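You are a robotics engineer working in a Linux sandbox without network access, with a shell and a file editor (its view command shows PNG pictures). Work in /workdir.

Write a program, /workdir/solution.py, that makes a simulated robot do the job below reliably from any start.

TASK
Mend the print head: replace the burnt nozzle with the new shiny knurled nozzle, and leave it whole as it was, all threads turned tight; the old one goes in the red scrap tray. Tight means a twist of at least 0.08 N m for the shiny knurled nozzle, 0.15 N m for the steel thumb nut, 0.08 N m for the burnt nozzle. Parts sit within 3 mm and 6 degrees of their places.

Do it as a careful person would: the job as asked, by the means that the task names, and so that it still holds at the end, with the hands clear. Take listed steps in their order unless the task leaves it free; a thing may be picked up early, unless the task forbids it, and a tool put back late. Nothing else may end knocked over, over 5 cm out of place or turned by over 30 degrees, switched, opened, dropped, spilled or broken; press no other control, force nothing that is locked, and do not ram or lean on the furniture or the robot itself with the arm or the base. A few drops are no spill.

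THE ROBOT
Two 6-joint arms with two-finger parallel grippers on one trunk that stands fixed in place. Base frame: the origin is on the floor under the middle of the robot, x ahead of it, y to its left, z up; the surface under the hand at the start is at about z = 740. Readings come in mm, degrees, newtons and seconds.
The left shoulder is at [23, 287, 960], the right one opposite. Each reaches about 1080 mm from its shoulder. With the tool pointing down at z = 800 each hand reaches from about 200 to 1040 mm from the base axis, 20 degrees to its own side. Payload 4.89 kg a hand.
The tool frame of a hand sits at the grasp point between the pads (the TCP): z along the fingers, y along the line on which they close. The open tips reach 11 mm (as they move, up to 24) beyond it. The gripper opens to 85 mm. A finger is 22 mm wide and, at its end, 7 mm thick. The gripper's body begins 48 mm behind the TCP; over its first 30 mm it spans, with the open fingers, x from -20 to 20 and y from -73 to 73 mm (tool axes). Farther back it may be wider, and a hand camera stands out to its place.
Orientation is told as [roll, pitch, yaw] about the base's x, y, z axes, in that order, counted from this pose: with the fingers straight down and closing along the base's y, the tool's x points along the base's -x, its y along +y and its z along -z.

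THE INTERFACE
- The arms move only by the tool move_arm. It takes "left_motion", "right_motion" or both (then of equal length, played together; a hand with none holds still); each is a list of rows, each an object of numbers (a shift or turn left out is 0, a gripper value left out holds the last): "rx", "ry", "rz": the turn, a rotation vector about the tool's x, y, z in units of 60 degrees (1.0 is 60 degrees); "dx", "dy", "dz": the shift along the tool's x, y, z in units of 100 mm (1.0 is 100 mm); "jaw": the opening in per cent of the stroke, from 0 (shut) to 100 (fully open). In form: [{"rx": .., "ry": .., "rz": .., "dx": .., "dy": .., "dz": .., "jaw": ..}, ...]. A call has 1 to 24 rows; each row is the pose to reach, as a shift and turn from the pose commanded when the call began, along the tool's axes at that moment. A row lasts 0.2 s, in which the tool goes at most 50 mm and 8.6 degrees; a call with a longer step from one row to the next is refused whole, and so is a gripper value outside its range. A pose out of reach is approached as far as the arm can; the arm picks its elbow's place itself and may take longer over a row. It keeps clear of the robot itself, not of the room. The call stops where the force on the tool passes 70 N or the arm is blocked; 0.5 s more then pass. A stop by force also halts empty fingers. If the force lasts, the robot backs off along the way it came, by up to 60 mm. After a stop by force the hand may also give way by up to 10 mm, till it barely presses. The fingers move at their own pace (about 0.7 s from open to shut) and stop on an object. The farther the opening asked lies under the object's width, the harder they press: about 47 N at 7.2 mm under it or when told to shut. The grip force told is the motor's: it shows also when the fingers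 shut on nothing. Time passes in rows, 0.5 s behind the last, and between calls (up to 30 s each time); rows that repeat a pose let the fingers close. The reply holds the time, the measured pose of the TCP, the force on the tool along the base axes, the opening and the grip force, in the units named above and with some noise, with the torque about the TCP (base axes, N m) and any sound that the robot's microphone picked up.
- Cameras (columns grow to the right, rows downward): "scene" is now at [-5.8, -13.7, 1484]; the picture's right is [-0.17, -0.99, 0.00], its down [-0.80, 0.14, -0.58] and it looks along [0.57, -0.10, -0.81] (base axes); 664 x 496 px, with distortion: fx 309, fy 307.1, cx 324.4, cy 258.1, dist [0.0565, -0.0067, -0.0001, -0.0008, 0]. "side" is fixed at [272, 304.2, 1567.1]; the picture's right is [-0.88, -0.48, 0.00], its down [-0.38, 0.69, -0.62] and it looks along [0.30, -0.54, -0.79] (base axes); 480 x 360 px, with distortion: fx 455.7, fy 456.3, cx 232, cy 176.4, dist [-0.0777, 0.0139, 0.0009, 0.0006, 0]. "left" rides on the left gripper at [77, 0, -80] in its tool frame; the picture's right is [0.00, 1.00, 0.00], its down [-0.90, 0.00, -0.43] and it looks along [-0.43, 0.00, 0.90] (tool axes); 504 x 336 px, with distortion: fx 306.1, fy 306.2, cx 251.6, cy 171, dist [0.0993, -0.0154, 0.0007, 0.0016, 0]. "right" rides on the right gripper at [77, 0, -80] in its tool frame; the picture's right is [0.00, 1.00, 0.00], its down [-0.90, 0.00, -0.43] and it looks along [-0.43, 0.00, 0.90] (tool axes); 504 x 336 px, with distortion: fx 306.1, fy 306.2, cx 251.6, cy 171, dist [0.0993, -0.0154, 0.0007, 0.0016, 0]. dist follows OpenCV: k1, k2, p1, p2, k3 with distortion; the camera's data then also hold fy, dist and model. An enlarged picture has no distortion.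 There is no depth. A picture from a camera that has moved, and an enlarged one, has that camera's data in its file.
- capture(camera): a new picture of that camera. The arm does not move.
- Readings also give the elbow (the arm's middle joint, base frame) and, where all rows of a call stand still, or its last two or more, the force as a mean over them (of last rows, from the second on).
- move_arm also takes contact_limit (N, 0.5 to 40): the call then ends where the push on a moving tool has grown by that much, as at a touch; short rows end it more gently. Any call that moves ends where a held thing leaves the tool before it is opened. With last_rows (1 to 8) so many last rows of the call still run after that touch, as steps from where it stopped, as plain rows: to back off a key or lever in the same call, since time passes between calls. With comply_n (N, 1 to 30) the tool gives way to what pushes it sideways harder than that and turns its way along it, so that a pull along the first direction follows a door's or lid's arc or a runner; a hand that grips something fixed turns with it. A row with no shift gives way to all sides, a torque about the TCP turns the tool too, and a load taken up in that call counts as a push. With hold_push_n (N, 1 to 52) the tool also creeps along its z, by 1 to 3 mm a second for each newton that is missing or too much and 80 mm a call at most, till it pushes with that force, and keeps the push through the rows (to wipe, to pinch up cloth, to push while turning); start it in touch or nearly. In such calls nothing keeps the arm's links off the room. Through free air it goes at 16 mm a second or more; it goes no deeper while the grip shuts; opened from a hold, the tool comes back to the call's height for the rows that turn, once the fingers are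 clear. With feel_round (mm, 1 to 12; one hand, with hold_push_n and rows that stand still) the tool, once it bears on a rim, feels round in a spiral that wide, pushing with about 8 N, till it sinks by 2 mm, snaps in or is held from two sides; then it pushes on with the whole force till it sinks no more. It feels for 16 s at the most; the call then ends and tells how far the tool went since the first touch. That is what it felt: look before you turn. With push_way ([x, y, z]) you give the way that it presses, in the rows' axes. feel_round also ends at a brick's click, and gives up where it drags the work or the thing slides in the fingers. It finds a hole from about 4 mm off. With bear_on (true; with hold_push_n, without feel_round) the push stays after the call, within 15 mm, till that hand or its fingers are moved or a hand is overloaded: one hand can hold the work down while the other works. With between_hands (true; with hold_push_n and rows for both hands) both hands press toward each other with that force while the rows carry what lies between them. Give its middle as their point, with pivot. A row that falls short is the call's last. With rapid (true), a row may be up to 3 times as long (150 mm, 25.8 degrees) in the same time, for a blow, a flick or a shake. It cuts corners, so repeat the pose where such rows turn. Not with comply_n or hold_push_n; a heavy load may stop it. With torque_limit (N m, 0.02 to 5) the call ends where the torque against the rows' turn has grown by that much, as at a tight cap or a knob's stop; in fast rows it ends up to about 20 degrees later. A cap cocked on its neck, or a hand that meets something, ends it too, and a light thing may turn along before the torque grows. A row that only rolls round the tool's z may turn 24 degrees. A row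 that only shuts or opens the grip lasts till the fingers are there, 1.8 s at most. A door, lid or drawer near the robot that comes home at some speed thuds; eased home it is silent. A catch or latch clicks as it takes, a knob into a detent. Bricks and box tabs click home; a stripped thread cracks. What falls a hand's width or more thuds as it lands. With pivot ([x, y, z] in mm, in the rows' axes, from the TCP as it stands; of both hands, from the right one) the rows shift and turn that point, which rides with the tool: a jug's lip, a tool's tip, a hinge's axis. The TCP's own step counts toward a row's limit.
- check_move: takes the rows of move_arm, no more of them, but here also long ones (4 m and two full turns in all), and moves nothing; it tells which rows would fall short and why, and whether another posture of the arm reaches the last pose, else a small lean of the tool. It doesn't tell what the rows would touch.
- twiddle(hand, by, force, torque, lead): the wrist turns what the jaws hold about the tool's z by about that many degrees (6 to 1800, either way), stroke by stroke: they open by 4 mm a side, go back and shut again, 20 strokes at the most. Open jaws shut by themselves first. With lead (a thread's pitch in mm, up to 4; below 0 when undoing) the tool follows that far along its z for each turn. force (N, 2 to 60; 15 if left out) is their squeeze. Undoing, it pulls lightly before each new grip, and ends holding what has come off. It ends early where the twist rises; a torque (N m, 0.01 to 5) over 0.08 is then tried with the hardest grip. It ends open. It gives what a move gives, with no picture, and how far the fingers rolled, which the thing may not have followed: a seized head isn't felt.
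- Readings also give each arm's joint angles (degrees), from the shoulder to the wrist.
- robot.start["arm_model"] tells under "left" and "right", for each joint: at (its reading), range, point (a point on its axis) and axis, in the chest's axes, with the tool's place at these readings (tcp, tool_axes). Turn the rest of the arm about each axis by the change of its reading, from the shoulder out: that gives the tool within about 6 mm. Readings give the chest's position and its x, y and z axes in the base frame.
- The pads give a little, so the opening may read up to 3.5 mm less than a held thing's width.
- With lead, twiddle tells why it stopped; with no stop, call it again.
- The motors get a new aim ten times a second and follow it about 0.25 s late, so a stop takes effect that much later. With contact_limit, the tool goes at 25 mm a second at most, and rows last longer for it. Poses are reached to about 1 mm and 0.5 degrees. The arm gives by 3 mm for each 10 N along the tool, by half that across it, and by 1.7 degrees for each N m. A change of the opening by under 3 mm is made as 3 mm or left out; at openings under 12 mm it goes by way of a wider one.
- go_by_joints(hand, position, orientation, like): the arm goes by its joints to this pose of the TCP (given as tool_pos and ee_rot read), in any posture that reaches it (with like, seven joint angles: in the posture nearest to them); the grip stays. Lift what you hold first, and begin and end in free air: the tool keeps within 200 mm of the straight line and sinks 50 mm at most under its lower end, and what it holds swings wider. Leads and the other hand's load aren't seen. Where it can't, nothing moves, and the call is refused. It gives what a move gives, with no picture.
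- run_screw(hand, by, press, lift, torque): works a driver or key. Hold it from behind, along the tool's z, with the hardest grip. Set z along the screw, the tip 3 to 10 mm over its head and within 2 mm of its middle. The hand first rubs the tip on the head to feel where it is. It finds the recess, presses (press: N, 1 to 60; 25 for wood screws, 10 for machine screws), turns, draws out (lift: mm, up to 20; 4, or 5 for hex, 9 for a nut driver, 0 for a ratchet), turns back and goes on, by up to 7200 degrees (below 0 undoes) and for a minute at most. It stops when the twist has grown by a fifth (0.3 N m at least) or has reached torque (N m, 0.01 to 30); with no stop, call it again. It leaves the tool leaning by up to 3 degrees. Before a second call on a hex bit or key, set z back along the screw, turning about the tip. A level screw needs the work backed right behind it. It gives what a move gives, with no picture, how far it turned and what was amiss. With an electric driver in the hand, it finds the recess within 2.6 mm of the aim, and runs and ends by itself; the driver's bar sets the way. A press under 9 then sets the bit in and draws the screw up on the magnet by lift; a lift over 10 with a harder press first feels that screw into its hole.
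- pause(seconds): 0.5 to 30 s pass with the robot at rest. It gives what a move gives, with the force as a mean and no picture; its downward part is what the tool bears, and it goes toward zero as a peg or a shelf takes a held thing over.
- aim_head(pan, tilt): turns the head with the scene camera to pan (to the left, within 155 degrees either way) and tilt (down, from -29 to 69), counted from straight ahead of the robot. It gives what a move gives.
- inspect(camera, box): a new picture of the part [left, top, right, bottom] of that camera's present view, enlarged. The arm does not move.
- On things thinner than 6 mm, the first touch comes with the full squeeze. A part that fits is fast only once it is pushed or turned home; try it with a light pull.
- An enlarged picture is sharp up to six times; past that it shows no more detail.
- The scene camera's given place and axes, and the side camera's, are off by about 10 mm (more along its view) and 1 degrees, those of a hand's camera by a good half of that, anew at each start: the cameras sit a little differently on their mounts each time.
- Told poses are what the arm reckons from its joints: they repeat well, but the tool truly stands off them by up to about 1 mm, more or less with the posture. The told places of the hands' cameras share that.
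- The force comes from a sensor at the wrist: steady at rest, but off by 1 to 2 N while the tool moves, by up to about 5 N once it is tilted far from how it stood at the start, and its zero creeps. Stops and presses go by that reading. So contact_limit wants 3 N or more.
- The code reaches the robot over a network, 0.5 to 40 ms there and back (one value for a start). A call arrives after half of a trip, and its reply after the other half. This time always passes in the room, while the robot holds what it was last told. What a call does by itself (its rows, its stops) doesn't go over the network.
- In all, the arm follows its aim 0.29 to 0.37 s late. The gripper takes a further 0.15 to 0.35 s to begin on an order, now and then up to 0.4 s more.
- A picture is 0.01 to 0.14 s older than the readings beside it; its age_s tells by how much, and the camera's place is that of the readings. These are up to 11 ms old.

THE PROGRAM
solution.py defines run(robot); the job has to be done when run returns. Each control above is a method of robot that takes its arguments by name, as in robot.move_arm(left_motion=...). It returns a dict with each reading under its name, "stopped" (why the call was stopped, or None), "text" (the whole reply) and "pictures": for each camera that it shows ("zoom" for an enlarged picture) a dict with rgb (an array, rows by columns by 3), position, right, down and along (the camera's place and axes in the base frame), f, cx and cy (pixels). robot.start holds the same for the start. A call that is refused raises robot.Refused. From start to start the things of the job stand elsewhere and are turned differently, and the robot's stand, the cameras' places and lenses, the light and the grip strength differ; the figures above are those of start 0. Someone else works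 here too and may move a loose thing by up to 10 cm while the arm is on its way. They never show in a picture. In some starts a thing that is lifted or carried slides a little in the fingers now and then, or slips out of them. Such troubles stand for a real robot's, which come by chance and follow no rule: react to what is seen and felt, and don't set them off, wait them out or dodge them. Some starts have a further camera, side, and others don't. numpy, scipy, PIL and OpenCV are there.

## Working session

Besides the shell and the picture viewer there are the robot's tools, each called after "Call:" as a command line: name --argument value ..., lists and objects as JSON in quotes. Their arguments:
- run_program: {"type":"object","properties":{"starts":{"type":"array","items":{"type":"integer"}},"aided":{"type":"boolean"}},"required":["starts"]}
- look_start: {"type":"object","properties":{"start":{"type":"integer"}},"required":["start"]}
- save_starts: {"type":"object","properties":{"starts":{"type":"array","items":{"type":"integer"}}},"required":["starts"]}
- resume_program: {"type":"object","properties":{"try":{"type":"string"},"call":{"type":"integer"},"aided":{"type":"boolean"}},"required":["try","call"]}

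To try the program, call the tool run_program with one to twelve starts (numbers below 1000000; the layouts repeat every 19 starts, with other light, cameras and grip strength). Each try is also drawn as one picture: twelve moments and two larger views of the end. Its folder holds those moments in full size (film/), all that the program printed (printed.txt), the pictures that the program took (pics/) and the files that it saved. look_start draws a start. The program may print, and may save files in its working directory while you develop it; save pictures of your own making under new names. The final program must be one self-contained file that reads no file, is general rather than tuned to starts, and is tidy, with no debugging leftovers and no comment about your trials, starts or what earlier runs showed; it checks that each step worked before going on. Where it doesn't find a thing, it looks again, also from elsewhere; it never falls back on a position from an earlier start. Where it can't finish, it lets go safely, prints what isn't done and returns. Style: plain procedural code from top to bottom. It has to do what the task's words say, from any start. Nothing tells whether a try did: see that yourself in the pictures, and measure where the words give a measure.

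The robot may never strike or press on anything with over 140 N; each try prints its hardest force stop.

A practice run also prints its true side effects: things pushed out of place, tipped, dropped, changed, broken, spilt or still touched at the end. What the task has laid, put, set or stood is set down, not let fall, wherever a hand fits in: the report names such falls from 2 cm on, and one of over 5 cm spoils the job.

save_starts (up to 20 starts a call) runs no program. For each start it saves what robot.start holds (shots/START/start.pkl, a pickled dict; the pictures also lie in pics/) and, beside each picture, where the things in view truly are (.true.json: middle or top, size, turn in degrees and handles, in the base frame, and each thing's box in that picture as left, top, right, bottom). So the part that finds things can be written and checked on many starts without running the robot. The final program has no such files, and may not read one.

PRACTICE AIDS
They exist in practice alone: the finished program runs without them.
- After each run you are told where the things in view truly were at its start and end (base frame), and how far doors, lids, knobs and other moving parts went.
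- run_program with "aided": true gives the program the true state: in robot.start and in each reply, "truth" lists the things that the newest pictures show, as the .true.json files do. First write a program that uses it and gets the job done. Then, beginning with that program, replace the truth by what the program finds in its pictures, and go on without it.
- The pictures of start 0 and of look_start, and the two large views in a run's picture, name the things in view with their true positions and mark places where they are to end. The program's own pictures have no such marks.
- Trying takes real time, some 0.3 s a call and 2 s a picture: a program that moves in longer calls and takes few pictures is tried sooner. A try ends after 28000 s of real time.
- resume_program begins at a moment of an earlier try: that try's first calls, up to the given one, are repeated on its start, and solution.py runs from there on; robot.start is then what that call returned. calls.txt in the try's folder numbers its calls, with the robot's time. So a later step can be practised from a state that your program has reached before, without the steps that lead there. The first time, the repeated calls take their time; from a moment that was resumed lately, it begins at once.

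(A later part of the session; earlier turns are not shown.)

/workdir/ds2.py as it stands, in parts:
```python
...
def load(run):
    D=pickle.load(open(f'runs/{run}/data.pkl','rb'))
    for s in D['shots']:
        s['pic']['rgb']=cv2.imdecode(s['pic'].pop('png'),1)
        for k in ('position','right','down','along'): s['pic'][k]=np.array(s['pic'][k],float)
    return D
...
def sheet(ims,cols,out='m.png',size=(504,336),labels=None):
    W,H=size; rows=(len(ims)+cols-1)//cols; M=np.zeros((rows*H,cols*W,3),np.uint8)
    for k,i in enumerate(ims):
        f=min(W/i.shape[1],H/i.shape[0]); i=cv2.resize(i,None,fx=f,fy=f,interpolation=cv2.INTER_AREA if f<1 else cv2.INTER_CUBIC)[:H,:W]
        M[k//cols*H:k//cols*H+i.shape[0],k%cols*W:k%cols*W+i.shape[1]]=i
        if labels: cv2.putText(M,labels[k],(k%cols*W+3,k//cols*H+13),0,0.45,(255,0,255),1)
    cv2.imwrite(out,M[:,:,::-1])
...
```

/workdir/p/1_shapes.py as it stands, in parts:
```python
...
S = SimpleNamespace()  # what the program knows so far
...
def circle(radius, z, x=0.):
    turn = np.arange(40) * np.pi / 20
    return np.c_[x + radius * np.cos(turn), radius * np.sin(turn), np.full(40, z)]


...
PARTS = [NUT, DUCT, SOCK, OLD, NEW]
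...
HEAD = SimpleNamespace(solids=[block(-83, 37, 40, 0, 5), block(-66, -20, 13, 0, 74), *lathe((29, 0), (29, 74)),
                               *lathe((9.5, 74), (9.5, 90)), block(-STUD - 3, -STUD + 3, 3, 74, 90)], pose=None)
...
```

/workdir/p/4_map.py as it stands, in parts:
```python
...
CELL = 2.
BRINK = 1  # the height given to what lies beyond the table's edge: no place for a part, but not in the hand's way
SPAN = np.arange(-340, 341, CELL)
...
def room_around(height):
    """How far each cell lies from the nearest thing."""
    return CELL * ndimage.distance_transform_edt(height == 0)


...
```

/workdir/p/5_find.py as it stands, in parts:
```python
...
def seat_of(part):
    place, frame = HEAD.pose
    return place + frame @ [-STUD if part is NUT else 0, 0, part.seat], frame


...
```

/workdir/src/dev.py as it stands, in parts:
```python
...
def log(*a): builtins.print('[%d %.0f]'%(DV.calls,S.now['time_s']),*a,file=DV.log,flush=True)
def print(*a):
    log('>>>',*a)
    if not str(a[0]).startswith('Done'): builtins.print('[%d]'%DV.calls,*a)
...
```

Call:
run_program --starts '[123,125,126,131,202,210,118,120,137,138,139,140]' --aided true

```text
start 123: the program ran to its end; ended at 1251 s after 358 calls; force stops 0; side effects: none; picture: runs/048_start123/film.png
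truly, at the start (base frame, mm): cooling duct middle [465.0, 40.0, 824.0], turned -90.0 degrees; shiny knurled nozzle middle [408.0, -47.0, 747.0], turned -177.0 degrees; silicone sock middle [465.0, 63.0, 831.0], turned -90.0 degrees; steel thumb nut middle [465.0, 9.0, 826.0], turned -90.0 degrees; burnt nozzle middle [465.0, 63.0, 831.0], turned -90.0 degrees; red scrap tray top [341.0, 75.0, 744.0], turned -90.0 degrees; print head leaflet middle [730.0, -24.0, 873.0], turned -86.0 degrees; ring gear middle [510.0, -190.0, 746.0], turned -90.0 degrees; sun gear middle [392.0, -180.0, 776.0], turned -90.0 degrees; hand crank middle [390.0, -277.0, 757.0], turned -94.0 degrees; planet gear middle [323.0, -145.0, 751.0], turned -90.0 degrees; nozzle stand middle [350.0, -45.0, 752.0], turned -90.0 degrees; planet gear middle [323.0, -220.0, 751.0], turned -79.0 degrees; gearbox base middle [505.0, -376.0, 769.0], turned -90.0 degrees; planet gear middle [323.0, -295.0, 751.0], turned -68.0 degrees
truly, at the end (base frame, mm): cooling duct middle [465.0, 41.0, 824.0], turned -90.0 degrees; shiny knurled nozzle middle [465.0, 63.0, 831.0], turned 63.0 degrees; silicone sock middle [465.0, 63.0, 831.0], turned -92.0 degrees; steel thumb nut middle [465.0, 9.0, 826.0], turned -105.0 degrees; burnt nozzle middle [342.0, 75.0, 760.0], turned -46.0 degrees; red scrap tray top [341.0, 75.0, 744.0], turned -90.0 degrees; scrap tray middle [341.0, 75.0, 752.0], turned -90.0 degrees; nozzle stand middle [350.0, -45.0, 752.0], turned -90.0 degrees; planet gear middle [323.0, -145.0, 751.0], turned -90.0 degrees; sun gear middle [392.0, -180.0, 776.0], turned -90.0 degrees; brass thumb nut middle [395.0, -575.0, 748.0], turned 90.0 degrees; brass thumb nut middle [395.0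, -515.0, 748.0], turned 90.0 degrees; skate bearing middle [320.0, -533.0, 755.0], turned -90.0 degrees; skate bearing middle [320.0, -479.0, 755.0], turned -90.0 degrees; planet gear middle [323.0, -220.0, 751.0], turned -79.0 degrees; three-armed cover middle [509.0, -577.0, 751.0], turned -82.0 degrees
[218] Could not press on the silicone sock: the silicone sock is no longer where it was.

start 125: the program ran to its end; ended at 1287 s after 365 calls; force stops 0; side effects: none; picture: runs/048_start125/film.png
truly, at the start (base frame, mm): cooling duct middle [665.0, -10.0, 824.0], turned -90.0 degrees; shiny knurled nozzle middle [750.0, -39.0, 747.0], turned -145.0 degrees; silicone sock middle [665.0, 13.0, 831.0], turned -90.0 degrees; steel thumb nut middle [665.0, -41.0, 826.0], turned -90.0 degrees; burnt nozzle middle [665.0, 13.0, 831.0], turned -90.0 degrees; red scrap tray top [549.0, 6.0, 744.0], turned -139.0 degrees; sun gear middle [592.0, -230.0, 776.0], turned -90.0 degrees; planet gear middle [523.0, -195.0, 751.0], turned -90.0 degrees; planet gear middle [523.0, -270.0, 751.0], turned -79.0 degrees; scrap tray middle [549.0, 6.0, 752.0], turned -139.0 degrees; nozzle stand middle [550.0, -95.0, 752.0], turned -90.0 degrees; planet gear middle [523.0, -345.0, 751.0], turned -68.0 degrees; hand crank middle [590.0, -327.0, 757.0], turned -94.0 degrees; ring gear middle [710.0, -240.0, 746.0], turned -90.0 degrees
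truly, at the end (base frame, mm): cooling duct middle [665.0, -9.0, 824.0], turned -90.0 degrees; shiny knurled nozzle middle [665.0, 13.0, 831.0], turned 11.0 degrees; silicone sock middle [665.0, 13.0, 831.0], turned -121.0 degrees; steel thumb nut middle [665.0, -41.0, 826.0], turned 12.0 degrees; burnt nozzle middle [549.0, 6.0, 761.0], turned 54.0 degrees; red scrap tray top [549.0, 6.0, 744.0], turned -139.0 degrees; scrap tray middle [549.0, 6.0, 752.0], turned -139.0 degrees; nozzle stand middle [550.0, -95.0, 752.0], turned -90.0 degrees; planet gear middle [523.0, -195.0, 751.0], turned -90.0 degrees; sun gear middle [592.0, -230.0, 776.0], turned -90.0 degrees; planet gear middle [523.0, -270.0, 751.0], turned -79.0 degrees; ring gear middle [710.0, -240.0, 746.0], turned -90.0 degrees; skate bearing middle [520.0, -583.0, 755.0], turned -90.0 degrees; skate bearing middle [520.0, -529.0, 755.0], turned -90.0 degrees; bearing stand middle [520.0, -610.0, 748.0], turned -90.0 degrees; print head leaflet middle [913.0, -69.0, 873.0], turned -86.0 degrees

start 126: the program ran to its end; ended at 1202 s after 331 calls; force stops 0; side effects: none; picture: runs/048_start126/film.png
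truly, at the start (base frame, mm): cooling duct middle [515.0, 40.0, 824.0], turned -90.0 degrees; shiny knurled nozzle middle [422.0, 93.0, 747.0], turned -91.0 degrees; silicone sock middle [515.0, 63.0, 831.0], turned -90.0 degrees; steel thumb nut middle [515.0, 9.0, 826.0], turned -90.0 degrees; burnt nozzle middle [515.0, 63.0, 831.0], turned -90.0 degrees; red scrap tray top [613.0, -4.0, 744.0], turned 5.0 degrees; sun gear middle [442.0, -180.0, 776.0], turned -90.0 degrees; ring gear middle [560.0, -190.0, 746.0], turned -90.0 degrees; hand crank middle [440.0, -277.0, 757.0], turned -94.0 degrees; planet gear middle [373.0, -145.0, 751.0], turned -90.0 degrees; planet gear middle [373.0, -220.0, 751.0], turned -79.0 degrees; scrap tray middle [613.0, -4.0, 752.0], turned 5.0 degrees; nozzle stand middle [400.0, -45.0, 752.0], turned -90.0 degrees; print head leaflet middle [779.0, -15.0, 873.0], turned -90.0 degrees; planet gear middle [373.0, -295.0, 751.0], turned -68.0 degrees; gearbox base middle [555.0, -376.0, 769.0], turned -90.0 degrees
truly, at the end (base frame, mm): cooling duct middle [515.0, 41.0, 824.0], turned -90.0 degrees; shiny knurled nozzle middle [515.0, 63.0, 831.0], turned 67.0 degrees; silicone sock middle [515.0, 63.0, 831.0], turned -121.0 degrees; steel thumb nut middle [515.0, 9.0, 826.0], turned 13.0 degrees; burnt nozzle middle [614.0, -4.0, 761.0], turned -50.0 degrees; red scrap tray top [613.0, -4.0, 744.0], turned 6.0 degrees; print head leaflet middle [779.0, -15.0, 873.0], turned -90.0 degrees; scrap tray middle [613.0, -4.0, 752.0], turned 6.0 degrees; ring gear middle [560.0, -190.0, 746.0], turned -90.0 degrees; nozzle stand middle [400.0, -45.0, 752.0], turned -90.0 degrees; sun gear middle [442.0, -180.0, 776.0],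 turned -90.0 degrees; skate bearing middle [370.0, -533.0, 755.0], turned -90.0 degrees; planet gear middle [373.0, -145.0, 751.0], turned -90.0 degrees; brass thumb nut middle [445.0, -575.0, 748.0], turned 90.0 degrees; skate bearing middle [370.0, -479.0, 755.0], turned -90.0 degrees; brass thumb nut middle [445.0, -515.0, 748.0], turned 90.0 degrees

start 131: the program ran to its end; ended at 1228 s after 339 calls; force stops 0; side effects: none; picture: runs/048_start131/film.png
truly, at the start (base frame, mm): cooling duct middle [665.0, -60.0, 824.0], turned -90.0 degrees; shiny knurled nozzle middle [557.0, -65.0, 747.0], turned -150.0 degrees; silicone sock middle [665.0, -37.0, 831.0], turned -90.0 degrees; steel thumb nut middle [665.0, -91.0, 826.0], turned -90.0 degrees; burnt nozzle middle [665.0, -37.0, 831.0], turned -90.0 degrees; red scrap tray top [758.0, -93.0, 744.0], turned 169.0 degrees; sun gear middle [592.0, -280.0, 776.0], turned -90.0 degrees; hand crank middle [590.0, -377.0, 757.0], turned -94.0 degrees; planet gear middle [523.0, -320.0, 751.0], turned -79.0 degrees; planet gear middle [523.0, -395.0, 751.0], turned -68.0 degrees; ring gear middle [710.0, -290.0, 746.0], turned -90.0 degrees; planet gear middle [523.0, -245.0, 751.0], turned -90.0 degrees; gearbox base middle [705.0, -476.0, 769.0], turned -90.0 degrees; shaft cap middle [590.0, -550.0, 747.0], turned 90.0 degrees; nozzle stand middle [550.0, -145.0, 752.0], turned -90.0 degrees; skate bearing middle [520.0, -579.0, 755.0], turned -90.0 degrees
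truly, at the end (base frame, mm): cooling duct middle [665.0, -60.0, 824.0], turned -90.0 degrees; shiny knurled nozzle middle [665.0, -37.0, 831.0], turned 46.0 degrees; silicone sock middle [665.0, -37.0, 831.0], turned -139.0 degrees; steel thumb nut middle [665.0, -91.0, 826.0], turned 12.0 degrees; burnt nozzle middle [759.0, -92.0, 761.0], turned -29.0 degrees; red scrap tray top [758.0, -93.0, 744.0], turned 169.0 degrees; scrap tray middle [758.0, -93.0, 752.0], turned 169.0 degrees; print head leaflet middle [929.0, -115.0, 873.0], turned -90.0 degrees; ring gear middle [710.0, -290.0, 746.0], turned -90.0 degrees; nozzle stand middle [550.0, -145.0, 752.0], turned -90.0 degrees; sun gear middle [592.0, -280.0, 776.0], turned -90.0 degrees; planet gear middle [523.0, -245.0, 751.0], turned -90.0 degrees; skate bearing middle [520.0, -579.0, 755.0], turned -90.0 degrees; skate bearing middle [520.0, -633.0, 755.0], turned -90.0 degrees; planet gear middle [523.0, -320.0, 751.0], turned -79.0 degrees; bearing stand middle [520.0, -660.0, 748.0], turned -90.0 degrees

start 202: the program ran to its end; ended at 2497 s after 818 calls; force stops 0; side effects: ph duct on the floor; picture: runs/048_start202/film.png
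truly, at the start (base frame, mm): cooling duct middle [515.0, 40.0, 824.0], turned -90.0 degrees; shiny knurled nozzle middle [422.0, 93.0, 747.0], turned -91.0 degrees; silicone sock middle [515.0, 63.0, 831.0], turned -90.0 degrees; steel thumb nut middle [515.0, 9.0, 826.0], turned -90.0 degrees; burnt nozzle middle [515.0, 63.0, 831.0], turned -90.0 degrees; red scrap tray top [613.0, -4.0, 744.0], turned 5.0 degrees; print head leaflet middle [779.0, -15.0, 873.0], turned -90.0 degrees; ring gear middle [560.0, -190.0, 746.0], turned -90.0 degrees; sun gear middle [442.0, -180.0, 776.0], turned -90.0 degrees; scrap tray middle [613.0, -4.0, 752.0], turned 5.0 degrees; hand crank middle [440.0, -277.0, 757.0], turned -94.0 degrees; planet gear middle [373.0, -145.0, 751.0], turned -90.0 degrees; nozzle stand middle [400.0, -45.0, 752.0], turned -90.0 degrees; planet gear middle [373.0, -220.0, 751.0], turned -79.0 degrees; gearbox base middle [555.0, -376.0, 769.0], turned -90.0 degrees; planet gear middle [373.0, -295.0, 751.0], turned -68.0 degrees
truly, at the end (base frame, mm): cooling duct middle [507.0, 159.0, 10.0], turned -41.0 degrees; shiny knurled nozzle middle [422.0, 93.0, 747.0], turned -91.0 degrees; silicone sock middle [515.0, 63.0, 831.0], turned -90.0 degrees; steel thumb nut middle [503.0, -69.0, 747.0], turned 6.0 degrees; burnt nozzle middle [515.0, 63.0, 831.0], turned -90.0 degrees; red scrap tray top [613.0, -4.0, 744.0], turned 5.0 degrees; scrap tray middle [613.0, -4.0, 752.0], turned 5.0 degrees; print head leaflet middle [779.0, -15.0, 873.0], turned -90.0 degrees; nozzle stand middle [400.0, -45.0, 752.0], turned -90.0 degrees; ring gear middle [560.0, -190.0, 746.0], turned -90.0 degrees; sun gear middle [442.0, -180.0, 776.0],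 turned -90.0 degrees; planet gear middle [373.0, -145.0, 751.0], turned -90.0 degrees; skate bearing middle [370.0, -533.0, 755.0], turned -90.0 degrees; brass thumb nut middle [445.0, -575.0, 748.0], turned 90.0 degrees; skate bearing middle [370.0, -479.0, 755.0], turned -90.0 degrees; brass thumb nut middle [445.0, -515.0, 748.0], turned 90.0 degrees
[90] Could not take off the cooling duct: stopped in row 6 (left hand): the held thing left the tool; the commanded pose is now the measured one.
[194] Could not take off the cooling duct: the cooling duct is not in sight.
[298] Could not take off the cooling duct: the cooling duct is not in sight.
[404] Could not take off the cooling duct: the cooling duct is not in sight.
[510] Could not take off the cooling duct: the cooling duct is not in sight.
[616] Could not take off the cooling duct: the cooling duct is not in sight.
[714] Could not take off the cooling duct: the cooling duct is not in sight.
[816] Could not take off the cooling duct: the cooling duct is not in sight.
[818] Not done: take off the cooling duct; take off the silicone sock; put the burnt nozzle in the scrap tray; screw in the new nozzle; press on the silicone sock; put on the cooling duct; screw on the thumb nut; see that the burnt nozzle lies in the scrap tray.

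start 210: the program ran to its end; ended at 1720 s after 599 calls; force stops 0; side effects: none; picture: runs/048_start210/film.png
truly, at the start (base frame, mm): cooling duct middle [615.0, 91.0, 824.0], turned -90.0 degrees; shiny knurled nozzle middle [489.0, 79.0, 747.0], turned 51.0 degrees; silicone sock middle [615.0, 113.0, 831.0], turned -90.0 degrees; steel thumb nut middle [615.0, 59.0, 826.0], turned -90.0 degrees; burnt nozzle middle [615.0, 113.0, 831.0], turned -90.0 degrees; red scrap tray top [495.0, 180.0, 744.0], turned -90.0 degrees; sun gear middle [542.0, -130.0, 776.0], turned -90.0 degrees; planet gear middle [473.0, -95.0, 751.0], turned -90.0 degrees; nozzle stand middle [500.0, 5.0, 752.0], turned -90.0 degrees; planet gear middle [473.0, -170.0, 751.0], turned -79.0 degrees; ring gear middle [660.0, -140.0, 746.0], turned -90.0 degrees; hand crank middle [541.0, -227.0, 757.0], turned -94.0 degrees; scrap tray middle [495.0, 180.0, 752.0], turned -90.0 degrees; planet gear middle [473.0, -245.0, 751.0], turned -68.0 degrees; gearbox base middle [655.0, -326.0, 769.0], turned -90.0 degrees
truly, at the end (base frame, mm): cooling duct middle [615.0, 91.0, 824.0], turned -90.0 degrees; shiny knurled nozzle middle [615.0, 113.0, 831.0], turned 68.0 degrees; silicone sock middle [615.0, 113.0, 831.0], turned 88.0 degrees; steel thumb nut middle [615.0, 59.0, 826.0], turned -126.0 degrees; burnt nozzle middle [497.0, 181.0, 761.0], turned -45.0 degrees; red scrap tray top [495.0, 180.0, 744.0], turned -90.0 degrees; scrap tray middle [495.0, 180.0, 752.0], turned -90.0 degrees; nozzle stand middle [500.0, 5.0, 752.0], turned -90.0 degrees; planet gear middle [454.0, -93.0, 751.0], turned -84.0 degrees; skate bearing middle [470.0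, -483.0, 755.0], turned -90.0 degrees; bearing stand middle [470.0, -510.0, 748.0], turned -90.0 degrees; sun gear middle [542.0, -130.0, 776.0], turned -90.0 degrees; skate bearing middle [470.0, -429.0, 755.0], turned -90.0 degrees; brass thumb nut middle [545.0, -525.0, 748.0], turned 90.0 degrees; brass thumb nut middle [545.0, -465.0, 748.0], turned 90.0 degrees; planet gear middle [473.0, -170.0, 751.0], turned -79.0 degrees
[238] Could not press on the silicone sock: the silicone sock does not go onto its seat.
[266] Could not press on the silicone sock: stopped in row 2 (left hand): the held thing left the tool; the commanded pose is now the measured one.
[396] Could not press on the silicone sock: stopped in row 4 (left hand): the held thing left the tool; the commanded pose is now the measured one.
[441] Could not press on the silicone sock: stopped in row 1 (left hand): the held thing left the tool; the commanded pose is now the measured one.
[508] Could not put on the cooling duct: stopped in row 2 (left hand): the held thing left the tool; the commanded pose is now the measured one.

start 118: the program ran to its end; ended at 1182 s after 332 calls; force stops 0; side effects: none; picture: runs/048_start118/film.png
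truly, at the start (base frame, mm): cooling duct middle [615.0, 40.0, 824.0], turned -90.0 degrees; shiny knurled nozzle middle [621.0, -64.0, 747.0], turned -143.0 degrees; silicone sock middle [615.0, 63.0, 831.0], turned -90.0 degrees; steel thumb nut middle [615.0, 9.0, 826.0], turned -90.0 degrees; burnt nozzle middle [615.0, 63.0, 831.0], turned -90.0 degrees; red scrap tray top [513.0, 79.0, 744.0], turned 113.0 degrees; sun gear middle [542.0, -180.0, 776.0], turned -90.0 degrees; hand crank middle [540.0, -277.0, 757.0], turned -94.0 degrees; planet gear middle [473.0, -220.0, 751.0], turned -79.0 degrees; planet gear middle [473.0, -295.0, 751.0], turned -68.0 degrees; ring gear middle [660.0, -190.0, 746.0], turned -90.0 degrees; planet gear middle [473.0, -145.0, 751.0], turned -90.0 degrees; gearbox base middle [655.0, -376.0, 769.0], turned -90.0 degrees; scrap tray middle [513.0, 79.0, 752.0], turned 113.0 degrees; shaft cap middle [540.0, -450.0, 747.0], turned 90.0 degrees; nozzle stand middle [500.0, -45.0, 752.0], turned -90.0 degrees
truly, at the end (base frame, mm): cooling duct middle [616.0, 41.0, 824.0], turned -90.0 degrees; shiny knurled nozzle middle [615.0, 63.0, 831.0], turned 15.0 degrees; silicone sock middle [615.0, 63.0, 831.0], turned -94.0 degrees; steel thumb nut middle [615.0, 9.0, 826.0], turned 23.0 degrees; burnt nozzle middle [513.0, 79.0, 761.0], turned 51.0 degrees; red scrap tray top [513.0, 79.0, 744.0], turned 113.0 degrees; scrap tray middle [513.0, 79.0, 752.0], turned 113.0 degrees; nozzle stand middle [500.0, -45.0, 752.0], turned -90.0 degrees; planet gear middle [473.0, -145.0, 751.0], turned -90.0 degrees; sun gear middle [542.0, -180.0, 776.0], turned -90.0 degrees; skate bearing middle [470.0, -533.0, 755.0], turned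 -90.0 degrees; skate bearing middle [470.0, -479.0, 755.0], turned -90.0 degrees; bearing stand middle [470.0, -560.0, 748.0], turned -90.0 degrees; planet gear middle [473.0, -220.0, 751.0], turned -79.0 degrees; ring gear middle [660.0, -190.0, 746.0], turned -90.0 degrees; brass thumb nut middle [545.0, -575.0, 748.0], turned 90.0 degrees

start 120: the program ran to its end; ended at 1203 s after 361 calls; force stops 0; side effects: none; picture: runs/048_start120/film.png
truly, at the start (base frame, mm): cooling duct middle [515.0, 140.0, 824.0], turned -90.0 degrees; shiny knurled nozzle middle [370.0, 106.0, 747.0], turned 146.0 degrees; silicone sock middle [515.0, 163.0, 831.0], turned -90.0 degrees; steel thumb nut middle [515.0, 109.0, 826.0], turned -90.0 degrees; burnt nozzle middle [515.0, 163.0, 831.0], turned -90.0 degrees; red scrap tray top [395.0, 230.0, 744.0], turned -90.0 degrees; sun gear middle [442.0, -80.0, 776.0], turned -90.0 degrees; planet gear middle [373.0, -45.0, 751.0], turned -90.0 degrees; ring gear middle [560.0, -90.0, 746.0], turned -90.0 degrees; planet gear middle [373.0, -120.0, 751.0], turned -79.0 degrees; nozzle stand middle [400.0, 55.0, 752.0], turned -90.0 degrees; hand crank middle [440.0, -177.0, 757.0], turned -94.0 degrees; planet gear middle [373.0, -195.0, 751.0], turned -68.0 degrees; scrap tray middle [395.0, 230.0, 752.0], turned -90.0 degrees
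truly, at the end (base frame, mm): cooling duct middle [515.0, 140.0, 824.0], turned -89.0 degrees; shiny knurled nozzle middle [515.0, 163.0, 831.0], turned 135.0 degrees; silicone sock middle [515.0, 163.0, 831.0], turned -90.0 degrees; steel thumb nut middle [515.0, 109.0, 826.0], turned -137.0 degrees; burnt nozzle middle [396.0, 230.0, 761.0], turned -30.0 degrees; red scrap tray top [395.0, 230.0, 744.0], turned -90.0 degrees; scrap tray middle [395.0, 230.0, 752.0], turned -90.0 degrees; nozzle stand middle [400.0, 55.0, 752.0], turned -90.0 degrees; planet gear middle [373.0, -45.0, 751.0], turned -90.0 degrees; brass thumb nut middle [445.0, -475.0, 748.0], turned 90.0 degrees; skate bearing middle [370.0, -433.0, 755.0], turned -90.0 degrees; sun gear middle [442.0, -80.0, 776.0], turned -90.0 degrees; bearing stand middle [370.0, -460.0, 748.0], turned -90.0 degrees; brass thumb nut middle [445.0, -415.0, 748.0], turned 90.0 degrees; skate bearing middle [370.0, -379.0, 755.0], turned -90.0 degrees; three-armed cover middle [559.0, -477.0, 751.0], turned -82.0 degrees

start 137: the program ran to its end; ended at 1485 s after 473 calls; force stops 0; side effects: none; picture: runs/048_start137/film.png
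truly, at the start (base frame, mm): cooling duct middle [615.0, 40.0, 824.0], turned -90.0 degrees; shiny knurled nozzle middle [621.0, -64.0, 747.0], turned -143.0 degrees; silicone sock middle [615.0, 63.0, 831.0], turned -90.0 degrees; steel thumb nut middle [615.0, 9.0, 826.0], turned -90.0 degrees; burnt nozzle middle [615.0, 63.0, 831.0], turned -90.0 degrees; red scrap tray top [513.0, 79.0, 744.0], turned 113.0 degrees; sun gear middle [542.0, -180.0, 776.0], turned -90.0 degrees; planet gear middle [473.0, -220.0, 751.0], turned -79.0 degrees; planet gear middle [473.0, -145.0, 751.0], turned -90.0 degrees; hand crank middle [540.0, -277.0, 757.0], turned -94.0 degrees; planet gear middle [473.0, -295.0, 751.0], turned -68.0 degrees; ring gear middle [660.0, -190.0, 746.0], turned -90.0 degrees; nozzle stand middle [500.0, -45.0, 752.0], turned -90.0 degrees; gearbox base middle [655.0, -376.0, 769.0], turned -90.0 degrees; shaft cap middle [540.0, -450.0, 747.0], turned 90.0 degrees; scrap tray middle [513.0, 79.0, 752.0], turned 113.0 degrees
truly, at the end (base frame, mm): cooling duct middle [615.0, 41.0, 824.0], turned -90.0 degrees; shiny knurled nozzle middle [615.0, 63.0, 831.0], turned 77.0 degrees; silicone sock middle [615.0, 63.0, 831.0], turned -125.0 degrees; steel thumb nut middle [615.0, 9.0, 826.0], turned 7.0 degrees; burnt nozzle middle [514.0, 79.0, 761.0], turned -23.0 degrees; red scrap tray top [513.0, 79.0, 744.0], turned 113.0 degrees; scrap tray middle [513.0, 79.0, 752.0], turned 113.0 degrees; nozzle stand middle [500.0, -45.0, 752.0], turned -90.0 degrees; planet gear middle [473.0, -145.0, 751.0], turned -90.0 degrees; sun gear middle [542.0, -180.0, 776.0], turned -90.0 degrees; skate bearing middle [470.0, -533.0, 755.0], turned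 -90.0 degrees; skate bearing middle [470.0, -479.0, 755.0], turned -90.0 degrees; bearing stand middle [470.0, -560.0, 748.0], turned -90.0 degrees; planet gear middle [473.0, -220.0, 751.0], turned -79.0 degrees; ring gear middle [660.0, -190.0, 746.0], turned -90.0 degrees; brass thumb nut middle [545.0, -575.0, 748.0], turned 90.0 degrees
[92] Could not take off the cooling duct: stopped in row 3 (left hand): the held thing left the tool; the commanded pose is now the measured one.
[368] Could not put on the cooling duct: the cooling duct has slid in the fingers.

start 138: the program ran to its end; ended at 1254 s after 360 calls; force stops 0; side effects: none; picture: runs/048_start138/film.png
truly, at the start (base frame, mm): cooling duct middle [515.0, 140.0, 824.0], turned -90.0 degrees; shiny knurled nozzle middle [645.0, 116.0, 747.0], turned -91.0 degrees; silicone sock middle [515.0, 163.0, 831.0], turned -90.0 degrees; steel thumb nut middle [515.0, 109.0, 826.0], turned -90.0 degrees; burnt nozzle middle [515.0, 163.0, 831.0], turned -90.0 degrees; red scrap tray top [424.0, 208.0, 744.0], turned -15.0 degrees; ring gear middle [560.0, -90.0, 746.0], turned -90.0 degrees; print head leaflet middle [776.0, 78.0, 873.0], turned -91.0 degrees; sun gear middle [442.0, -80.0, 776.0], turned -90.0 degrees; hand crank middle [440.0, -177.0, 757.0], turned -94.0 degrees; gearbox base middle [555.0, -276.0, 769.0], turned -90.0 degrees; scrap tray middle [424.0, 208.0, 752.0], turned -15.0 degrees; planet gear middle [373.0, -120.0, 751.0], turned -79.0 degrees; planet gear middle [373.0, -45.0, 751.0], turned -90.0 degrees; nozzle stand middle [400.0, 55.0, 752.0], turned -90.0 degrees; planet gear middle [373.0, -195.0, 751.0], turned -68.0 degrees
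truly, at the end (base frame, mm): cooling duct middle [515.0, 140.0, 824.0], turned -90.0 degrees; shiny knurled nozzle middle [515.0, 163.0, 831.0], turned -12.0 degrees; silicone sock middle [515.0, 163.0, 831.0], turned -150.0 degrees; steel thumb nut middle [515.0, 109.0, 826.0], turned 19.0 degrees; burnt nozzle middle [424.0, 209.0, 761.0], turned 30.0 degrees; red scrap tray top [424.0, 208.0, 744.0], turned -15.0 degrees; scrap tray middle [424.0, 208.0, 752.0], turned -15.0 degrees; nozzle stand middle [400.0, 55.0, 752.0], turned -90.0 degrees; planet gear middle [373.0, -45.0, 751.0], turned -90.0 degrees; sun gear middle [442.0, -80.0, 776.0], turned -90.0 degrees; brass thumb nut middle [445.0, -475.0, 748.0], turned 90.0 degrees; skate bearing middle [370.0, -433.0, 755.0], turned -90.0 degrees; bearing stand middle [370.0, -460.0, 748.0], turned -90.0 degrees; brass thumb nut middle [445.0, -415.0, 748.0], turned 90.0 degrees; skate bearing middle [370.0, -379.0, 755.0], turned -90.0 degrees; ring gear middle [560.0, -90.0, 746.0], turned -90.0 degrees

start 139: the program ran to its end; ended at 1459 s after 447 calls; force stops 0; side effects: none; picture: runs/048_start139/film.png
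truly, at the start (base frame, mm): cooling duct middle [515.0, 140.0, 824.0], turned -90.0 degrees; shiny knurled nozzle middle [370.0, 106.0, 747.0], turned 146.0 degrees; silicone sock middle [515.0, 163.0, 831.0], turned -90.0 degrees; steel thumb nut middle [515.0, 109.0, 826.0], turned -90.0 degrees; burnt nozzle middle [515.0, 163.0, 831.0], turned -90.0 degrees; red scrap tray top [395.0, 230.0, 744.0], turned -90.0 degrees; sun gear middle [442.0, -80.0, 776.0], turned -90.0 degrees; planet gear middle [373.0, -45.0, 751.0], turned -90.0 degrees; ring gear middle [560.0, -90.0, 746.0], turned -90.0 degrees; nozzle stand middle [400.0, 55.0, 752.0], turned -90.0 degrees; planet gear middle [373.0, -120.0, 751.0], turned -79.0 degrees; hand crank middle [440.0, -177.0, 757.0], turned -94.0 degrees; planet gear middle [373.0, -195.0, 751.0], turned -68.0 degrees; scrap tray middle [395.0, 230.0, 752.0], turned -90.0 degrees; print head leaflet middle [801.0, 83.0, 873.0], turned -93.0 degrees; gearbox base middle [555.0, -276.0, 769.0], turned -90.0 degrees
truly, at the end (base frame, mm): cooling duct middle [515.0, 141.0, 824.0], turned -90.0 degrees; shiny knurled nozzle middle [515.0, 163.0, 831.0], turned 31.0 degrees; silicone sock middle [515.0, 163.0, 831.0], turned -56.0 degrees; steel thumb nut middle [515.0, 109.0, 826.0], turned 14.0 degrees; burnt nozzle middle [396.0, 230.0, 760.0], turned -45.0 degrees; red scrap tray top [395.0, 230.0, 744.0], turned -90.0 degrees; scrap tray middle [395.0, 230.0, 752.0], turned -90.0 degrees; nozzle stand middle [400.0, 55.0, 752.0], turned -90.0 degrees; planet gear middle [373.0, -45.0, 751.0], turned -90.0 degrees; brass thumb nut middle [445.0, -475.0, 748.0], turned 90.0 degrees; skate bearing middle [370.0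, -433.0, 755.0], turned -90.0 degrees; sun gear middle [442.0, -80.0, 776.0], turned -90.0 degrees; bearing stand middle [370.0, -460.0, 748.0], turned -90.0 degrees; brass thumb nut middle [445.0, -415.0, 748.0], turned 90.0 degrees; skate bearing middle [370.0, -379.0, 755.0], turned -90.0 degrees; three-armed cover middle [559.0, -477.0, 751.0], turned -82.0 degrees
[242] Could not press on the silicone sock: the silicone sock is no longer where it was.
[310] Could not put on the cooling duct: stopped in row 5 (left hand): the held thing left the tool; the commanded pose is now the measured one.

start 140: the program ran to its end; ended at 1205 s after 328 calls; force stops 0; side effects: none; picture: runs/048_start140/film.png
truly, at the start (base frame, mm): cooling duct middle [615.0, -59.0, 824.0], turned -90.0 degrees; shiny knurled nozzle middle [672.0, -170.0, 747.0], turned -101.0 degrees; silicone sock middle [615.0, -37.0, 831.0], turned -90.0 degrees; steel thumb nut middle [615.0, -91.0, 826.0], turned -90.0 degrees; burnt nozzle middle [615.0, -37.0, 831.0], turned -90.0 degrees; red scrap tray top [712.0, -43.0, 744.0], turned -103.0 degrees; sun gear middle [542.0, -280.0, 776.0], turned -90.0 degrees; hand crank middle [541.0, -377.0, 757.0], turned -94.0 degrees; planet gear middle [473.0, -320.0, 751.0], turned -79.0 degrees; planet gear middle [473.0, -395.0, 751.0], turned -68.0 degrees; ring gear middle [660.0, -290.0, 746.0], turned -90.0 degrees; planet gear middle [473.0, -245.0, 751.0], turned -90.0 degrees; gearbox base middle [655.0, -476.0, 769.0], turned -90.0 degrees; shaft cap middle [540.0, -550.0, 747.0], turned 90.0 degrees; nozzle stand middle [500.0, -145.0, 752.0], turned -90.0 degrees; scrap tray middle [712.0, -43.0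, 752.0], turned -103.0 degrees
truly, at the end (base frame, mm): cooling duct middle [615.0, -60.0, 824.0], turned -90.0 degrees; shiny knurled nozzle middle [615.0, -37.0, 831.0], turned 71.0 degrees; silicone sock middle [615.0, -37.0, 831.0], turned -102.0 degrees; steel thumb nut middle [615.0, -91.0, 826.0], turned 18.0 degrees; burnt nozzle middle [712.0, -43.0, 761.0], turned -91.0 degrees; red scrap tray top [712.0, -43.0, 744.0], turned -103.0 degrees; scrap tray middle [712.0, -43.0, 752.0], turned -103.0 degrees; print head leaflet middle [884.0, -117.0, 873.0], turned -90.0 degrees; nozzle stand middle [500.0, -145.0, 752.0], turned -90.0 degrees; ring gear middle [660.0, -290.0, 746.0], turned -90.0 degrees; sun gear middle [542.0, -280.0, 776.0], turned -90.0 degrees; skate bearing middle [470.0, -579.0, 755.0], turned -90.0 degrees; skate bearing middle [470.0, -633.0, 755.0], turned -90.0 degrees; planet gear middle [473.0, -245.0, 751.0], turned -90.0 degrees; bearing stand middle [470.0, -660.0, 748.0], turned -90.0 degrees; shaft cap middle [540.0, -550.0, 747.0], turned 90.0 degrees
```

```bash
cd /workdir; for s in 123 125 126 131 210 118 120 137 138 139 140; do echo "== $s"; grep -A1 "sight_tab" runs/048_start$s/log.txt | grep -v '^--' | cut -c1-170; done; echo; sed -n 18,34p runs/048_start202/log.txt | cut -c1-260
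```

```text
== 123
[291 966] sight_tab [ -0.59   0.   -17.32] pitch -1.9 roll 0.3 yaw 0.0 q[0.62] err [-0.29 -0.16  0.38] truetilt 0
[293 973]     move_arm stopped in row 21 (left hand): touch F [-0.7, 0.5, 0.8] M -0.02 w 39.9 z 843.5 
== 125
[299 1000] sight_tab [ -0.25   0.   -17.58] pitch -1.7 roll 0.4 yaw 0.9 q[0.62] err [-0.53 -0.14  0.24] truetilt 0
[301 1008]     move_arm stopped in row 21 (left hand): touch F [0.3, -1.4, 1.4] M 0.01 w 40.0 z 844.6 
== 126
[267 926] sight_tab [  0.03   0.   -16.58] pitch -1.5 roll -0.1 yaw -0.2 q[0.62] err [-0.62 -0.51 -0.79] truetilt 0
[269 933]     move_arm stopped in row 21 (left hand): touch F [0.7, 0.1, 1.6] M 0.01 w 39.9 z 841.6 
== 131
[273 939] sight_tab [ -0.09   0.   -16.94] pitch -1.3 roll -0.0 yaw 0.4 q[0.65] err [-0.04  0.69  0.08] truetilt 0
[275 946]     move_arm stopped in row 20 (left hand): touch F [-1.2, -1.1, 1.3] M 0.01 w 40.0 z 843.2 
== 210
[534 1441] sight_tab [ -0.46   0.   -17.5 ] pitch -1.4 roll 0.3 yaw -0.1 q[0.64] err [-0.07 -0.32  1.17] truetilt 0
[536 1448]     move_arm stopped in row 21 (left hand): touch F [-0.7, -0.4, 0.9] M 0.03 w 40.0 z 844.6 
== 118
[268 910] sight_tab [ -0.13   0.   -16.84] pitch -1.4 roll 0.3 yaw -0.4 q[0.63] err [ 0.49 -0.92  0.49] truetilt 0
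[270 917]     move_arm stopped in row 21 (left hand): touch F [-0.9, -0.1, 0.9] M 0.01 w 40.1 z 843.0 
== 120
[296 930] sight_tab [  0.07   0.   -17.19] pitch -1.4 roll 0.5 yaw -0.0 q[0.64] err [-0.45  0.05  0.6 ] truetilt 0
[298 936]     move_arm stopped in row 20 (left hand): touch F [0.1, 0.5, 1.0] M 0.02 w 40.0 z 843.9 
== 137
[359 1116] sight_tab [  1.46   0.   -17.04] pitch 4.3 roll -5.9 yaw 2.4 q[0.33] err [-1.47  0.03  3.44] truetilt 9
[361 1122]     move_arm stopped in row 14 (left hand): touch F [0.2, -0.9, 0.8] M 0.18 w 40.5 z 856.1 
[364 1124] sight_tab [  1.61   0.26 -19.59] pitch 7.0 roll -5.2 yaw 2.4 q[0.44] err [-1.22  0.09  1.82] truetilt 7
[366 1130]     move_arm stopped in row 15 (left hand): touch F [-0.1, -0.8, 0.0] M 0.01 w 40.5 z 857.6 
[407 1208] sight_tab [  0.26   0.22 -17.75] pitch -0.9 roll 0.9 yaw 0.0 q[0.63] err [-1.02  0.25 -0.81] truetilt 1
[409 1215]     move_arm stopped in row 21 (left hand): touch F [0.1, -0.7, 0.8] M 0.02 w 40.1 z 842.9 
== 138
[294 975] sight_tab [  0.11   0.   -16.75] pitch -1.1 roll 0.4 yaw -0.5 q[0.62] err [-0.63  0.59 -0.1 ] truetilt 0
[296 981]     move_arm stopped in row 20 (left hand): touch F [0.2, -0.4, 0.8] M 0.02 w 40.0 z 842.5 
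== 139
[379 1172] sight_tab [ -0.66  -0.04 -17.93] pitch -1.2 roll 0.4 yaw -1.3 q[0.62] err [ 0.26 -0.39  0.01] truetilt 0
[381 1179]     move_arm stopped in row 21 (left hand): touch F [-0.5, 0.1, 0.8] M -0.01 w 40.0 z 843.3 
== 140
[263 926] sight_tab [ -0.65   0.   -17.45] pitch -1.2 roll 0.5 yaw -0.1 q[0.62] err [ 0.17  0.23 -0.13] truetilt 0
[265 933]     move_arm stopped in row 21 (left hand): touch F [0.2, 0.4, 2.2] M 0.03 w 40.0 z 843.4 

[72 304]     move_arm stopped in row 21 (left hand): touch F [0.2, 0.9, 0.8] M 0.01 w 22.0 z 769.1 
[72 304] release thumb nut low 1.7 at [-11.79 -78.29 -77.19]
[80 316] examine:thumb nut [ -12. -132.    2.] -> [ -11.51 -131.48    8.58] tilt 3.3 az -111 yaw -0.9 q[0.52 0.34 0.27] err [0.25 0.13 0.48] truetilt 0
[80 316] >>> Done: take off the thumb nut.
[87 332] carry cooling duct to [ -0.  -0. 160.] q[h160 h160 h160]
[88 332] check_hold True [ -0.   -0.  -17.1] pitch -1.9 roll 0.3 yaw 0.1 w 40.0 gf 34 q[0.60 0.60] err [-1.24  0.37  0.54] truetilt 0
[89 332] first_in_reach score 58.9 hand [66.56 90.   28.19] angles [0.   0.   1.86] 
[90 335]     move_arm stopped in row 6 (left hand): the held thing left the tool; the commanded pose is now the measured one F [-0.1, -1.0, 0.1] M -0.01 w 31.3 z 900.3 [ 65.  89. 160.]
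[90 335] >>> Could not take off the cooling duct: stopped in row 6 (left hand): the held thing left the tool; the commanded pose is now the measured one.
[91 336]     move_arm heard: thud F [0.1, 0.2, -0.6] M -0.02 w 31.3 z 960.9 
[94 342] examine:cooling duct [43. 89.  0.] -> None q[h160 h160 h160] 
[102 360] survey [ 0.11 -0.28  5.33]
[102 360] likely_places:cooling duct ([[-46.0, 10.0], [-122.0, -108.0], [-144.0, -212.0], [66.0, -72.0], [78.0, -236.0]], 'true', array([  -8.,   96., -730.]))
[104 364] examine:cooling duct [-46.  10.   0.] -> None q[] 
[106 373] examine:cooling duct [-122. -108.    0.] -> None q[] 
[110 390] examine:cooling duct [-144. -212.    0.] -> None q[0.10] 
[112 394] examine:cooling duct [ 66. -72.   0.] -> None q[] 
```

View /workdir/runs/048_start202/film.png

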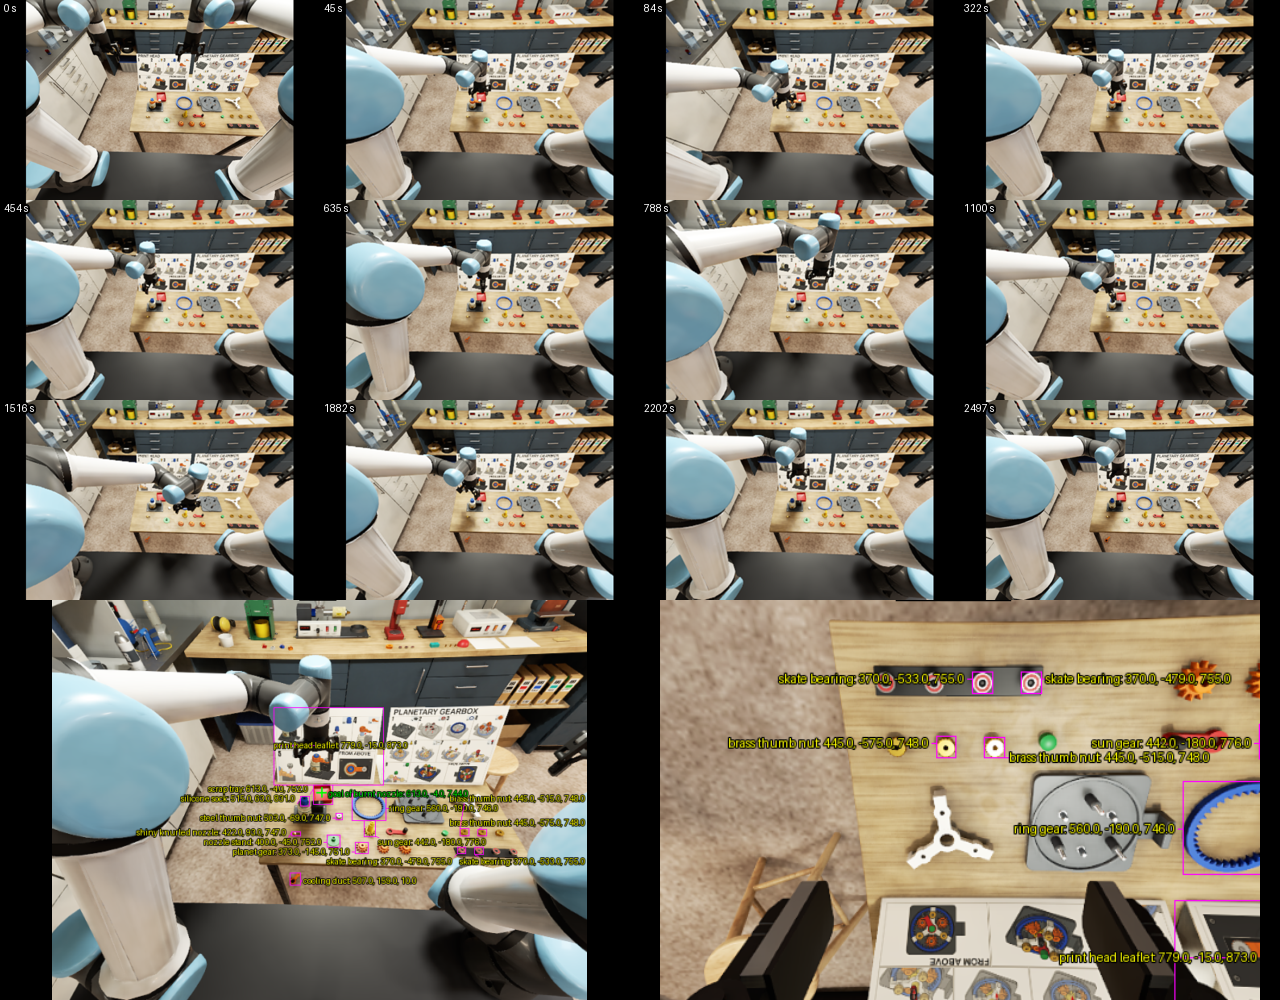

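```bash
cd /workdir && cat > t52.py <<'E'
exec(open('ds2.py').read())
import re
ims=[];lab=[]
for run in ['048_start%d'%s for s in (202,123,125,131,210,118,120,138,140)]:
    D=pickle.load(open(f'runs/{run}/data.pkl','rb')); m=D['maps'][0]; HEAD.pose=m['head']; S.table=HEAD.pose[0][2]
    cl=m['clutter'].astype(float); col=np.nanmedian(m['colours'].astype(np.float32),0)
    g=np.exp(col[...,2]); im=np.nan_to_num(np.dstack([g*np.exp(col[...,0]),g,g*np.exp(col[...,1])])-12).clip(0,255).astype(np.uint8)
    im[cl==BRINK]//=3; im=np.ascontiguousarray(im); edge=room_around(cl==BRINK)
    L=open(f'runs/{run}/log.txt').read(); out=[]
    for name,c in (('thumb nut',(255,0,255)),('cooling duct',(255,128,0)),('silicone sock',(0,0,255)),('new nozzle',(0,160,0))):
        part=[p for p in PARTS if p.name==name][0]
        for mm in re.findall(r'release %s low ([-\d.]+) at \[([^\]]*)\]'%name,L):
            if float(mm[0])>20: continue
            p=np.array(mm[1].split(),float)+seat_of(part)[0]-HEAD.pose[0]; px=((p[:2]-SPAN[0])/CELL).astype(int)
            cv2.circle(im,tuple(map(int,px)),6,c,2); out.append((name[:4],p[:2].round().tolist(),round(edge[px[1],px[0]])))
    print(run,'head to edge',round(edge[170,170]),out)
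    ims.append(np.ascontiguousarray(im[50:290,50:290].transpose(1,0,2)[::-1,::-1])); lab.append(run)
sheet(ims,3,size=(400,400),labels=lab)
E
timeout 300 python3 t52.py 2>&1 | grep -v Warn | grep -v nanmed
```

```text
048_start202 head to edge 150 [('thum', [-12.0, -132.0], 140)]
048_start123 head to edge 160 [('thum', [90.0, -67.0], 210), ('cool', [90.0, 26.0], 141), ('sili', [20.0, 88.0], 75)]
048_start125 head to edge 159 [('thum', [-16.0, -134.0], 141), ('cool', [73.0, 80.0], 86), ('sili', [-42.0, 98.0], 61), ('new ', [90.0, -64.0], 190)]
048_start131 head to edge 150 [('thum', [-16.0, -132.0], 141), ('cool', [-90.0, 68.0], 82), ('sili', [-22.0, 88.0], 62)]
048_start210 head to edge 150 [('thum', [90.0, -66.0], 190), ('cool', [90.0, -4.0], 156), ('sili', [88.0, 66.0], 84), ('sili', [-90.0, -32.0], 110), ('sili', [-106.0, -30.0], 96), ('sili', [88.0, 66.0], 86), ('sili', [89.0, 66.0], 84)]
048_start118 head to edge 150 [('thum', [90.0, -66.0], 189), ('cool', [107.0, 34.0], 118), ('sili', [66.0, 89.0], 62)]
048_start120 head to edge 150 [('thum', [90.0, -66.0], 188), ('cool', [114.0, -8.0], 158), ('sili', [86.0, 58.0], 96), ('new ', [-106.0, -32.0], 94)]
048_start138 head to edge 160 [('thum', [90.0, 44.0], 121), ('cool', [76.0, -115.0], 144), ('sili', [51.0, 94.0], 71), ('new ', [100.0, -48.0], 205)]
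048_start140 head to edge 149 [('thum', [-90.0, -35.0], 112), ('cool', [-98.0, 44.0], 104), ('sili', [-42.0, 88.0], 64)]
```

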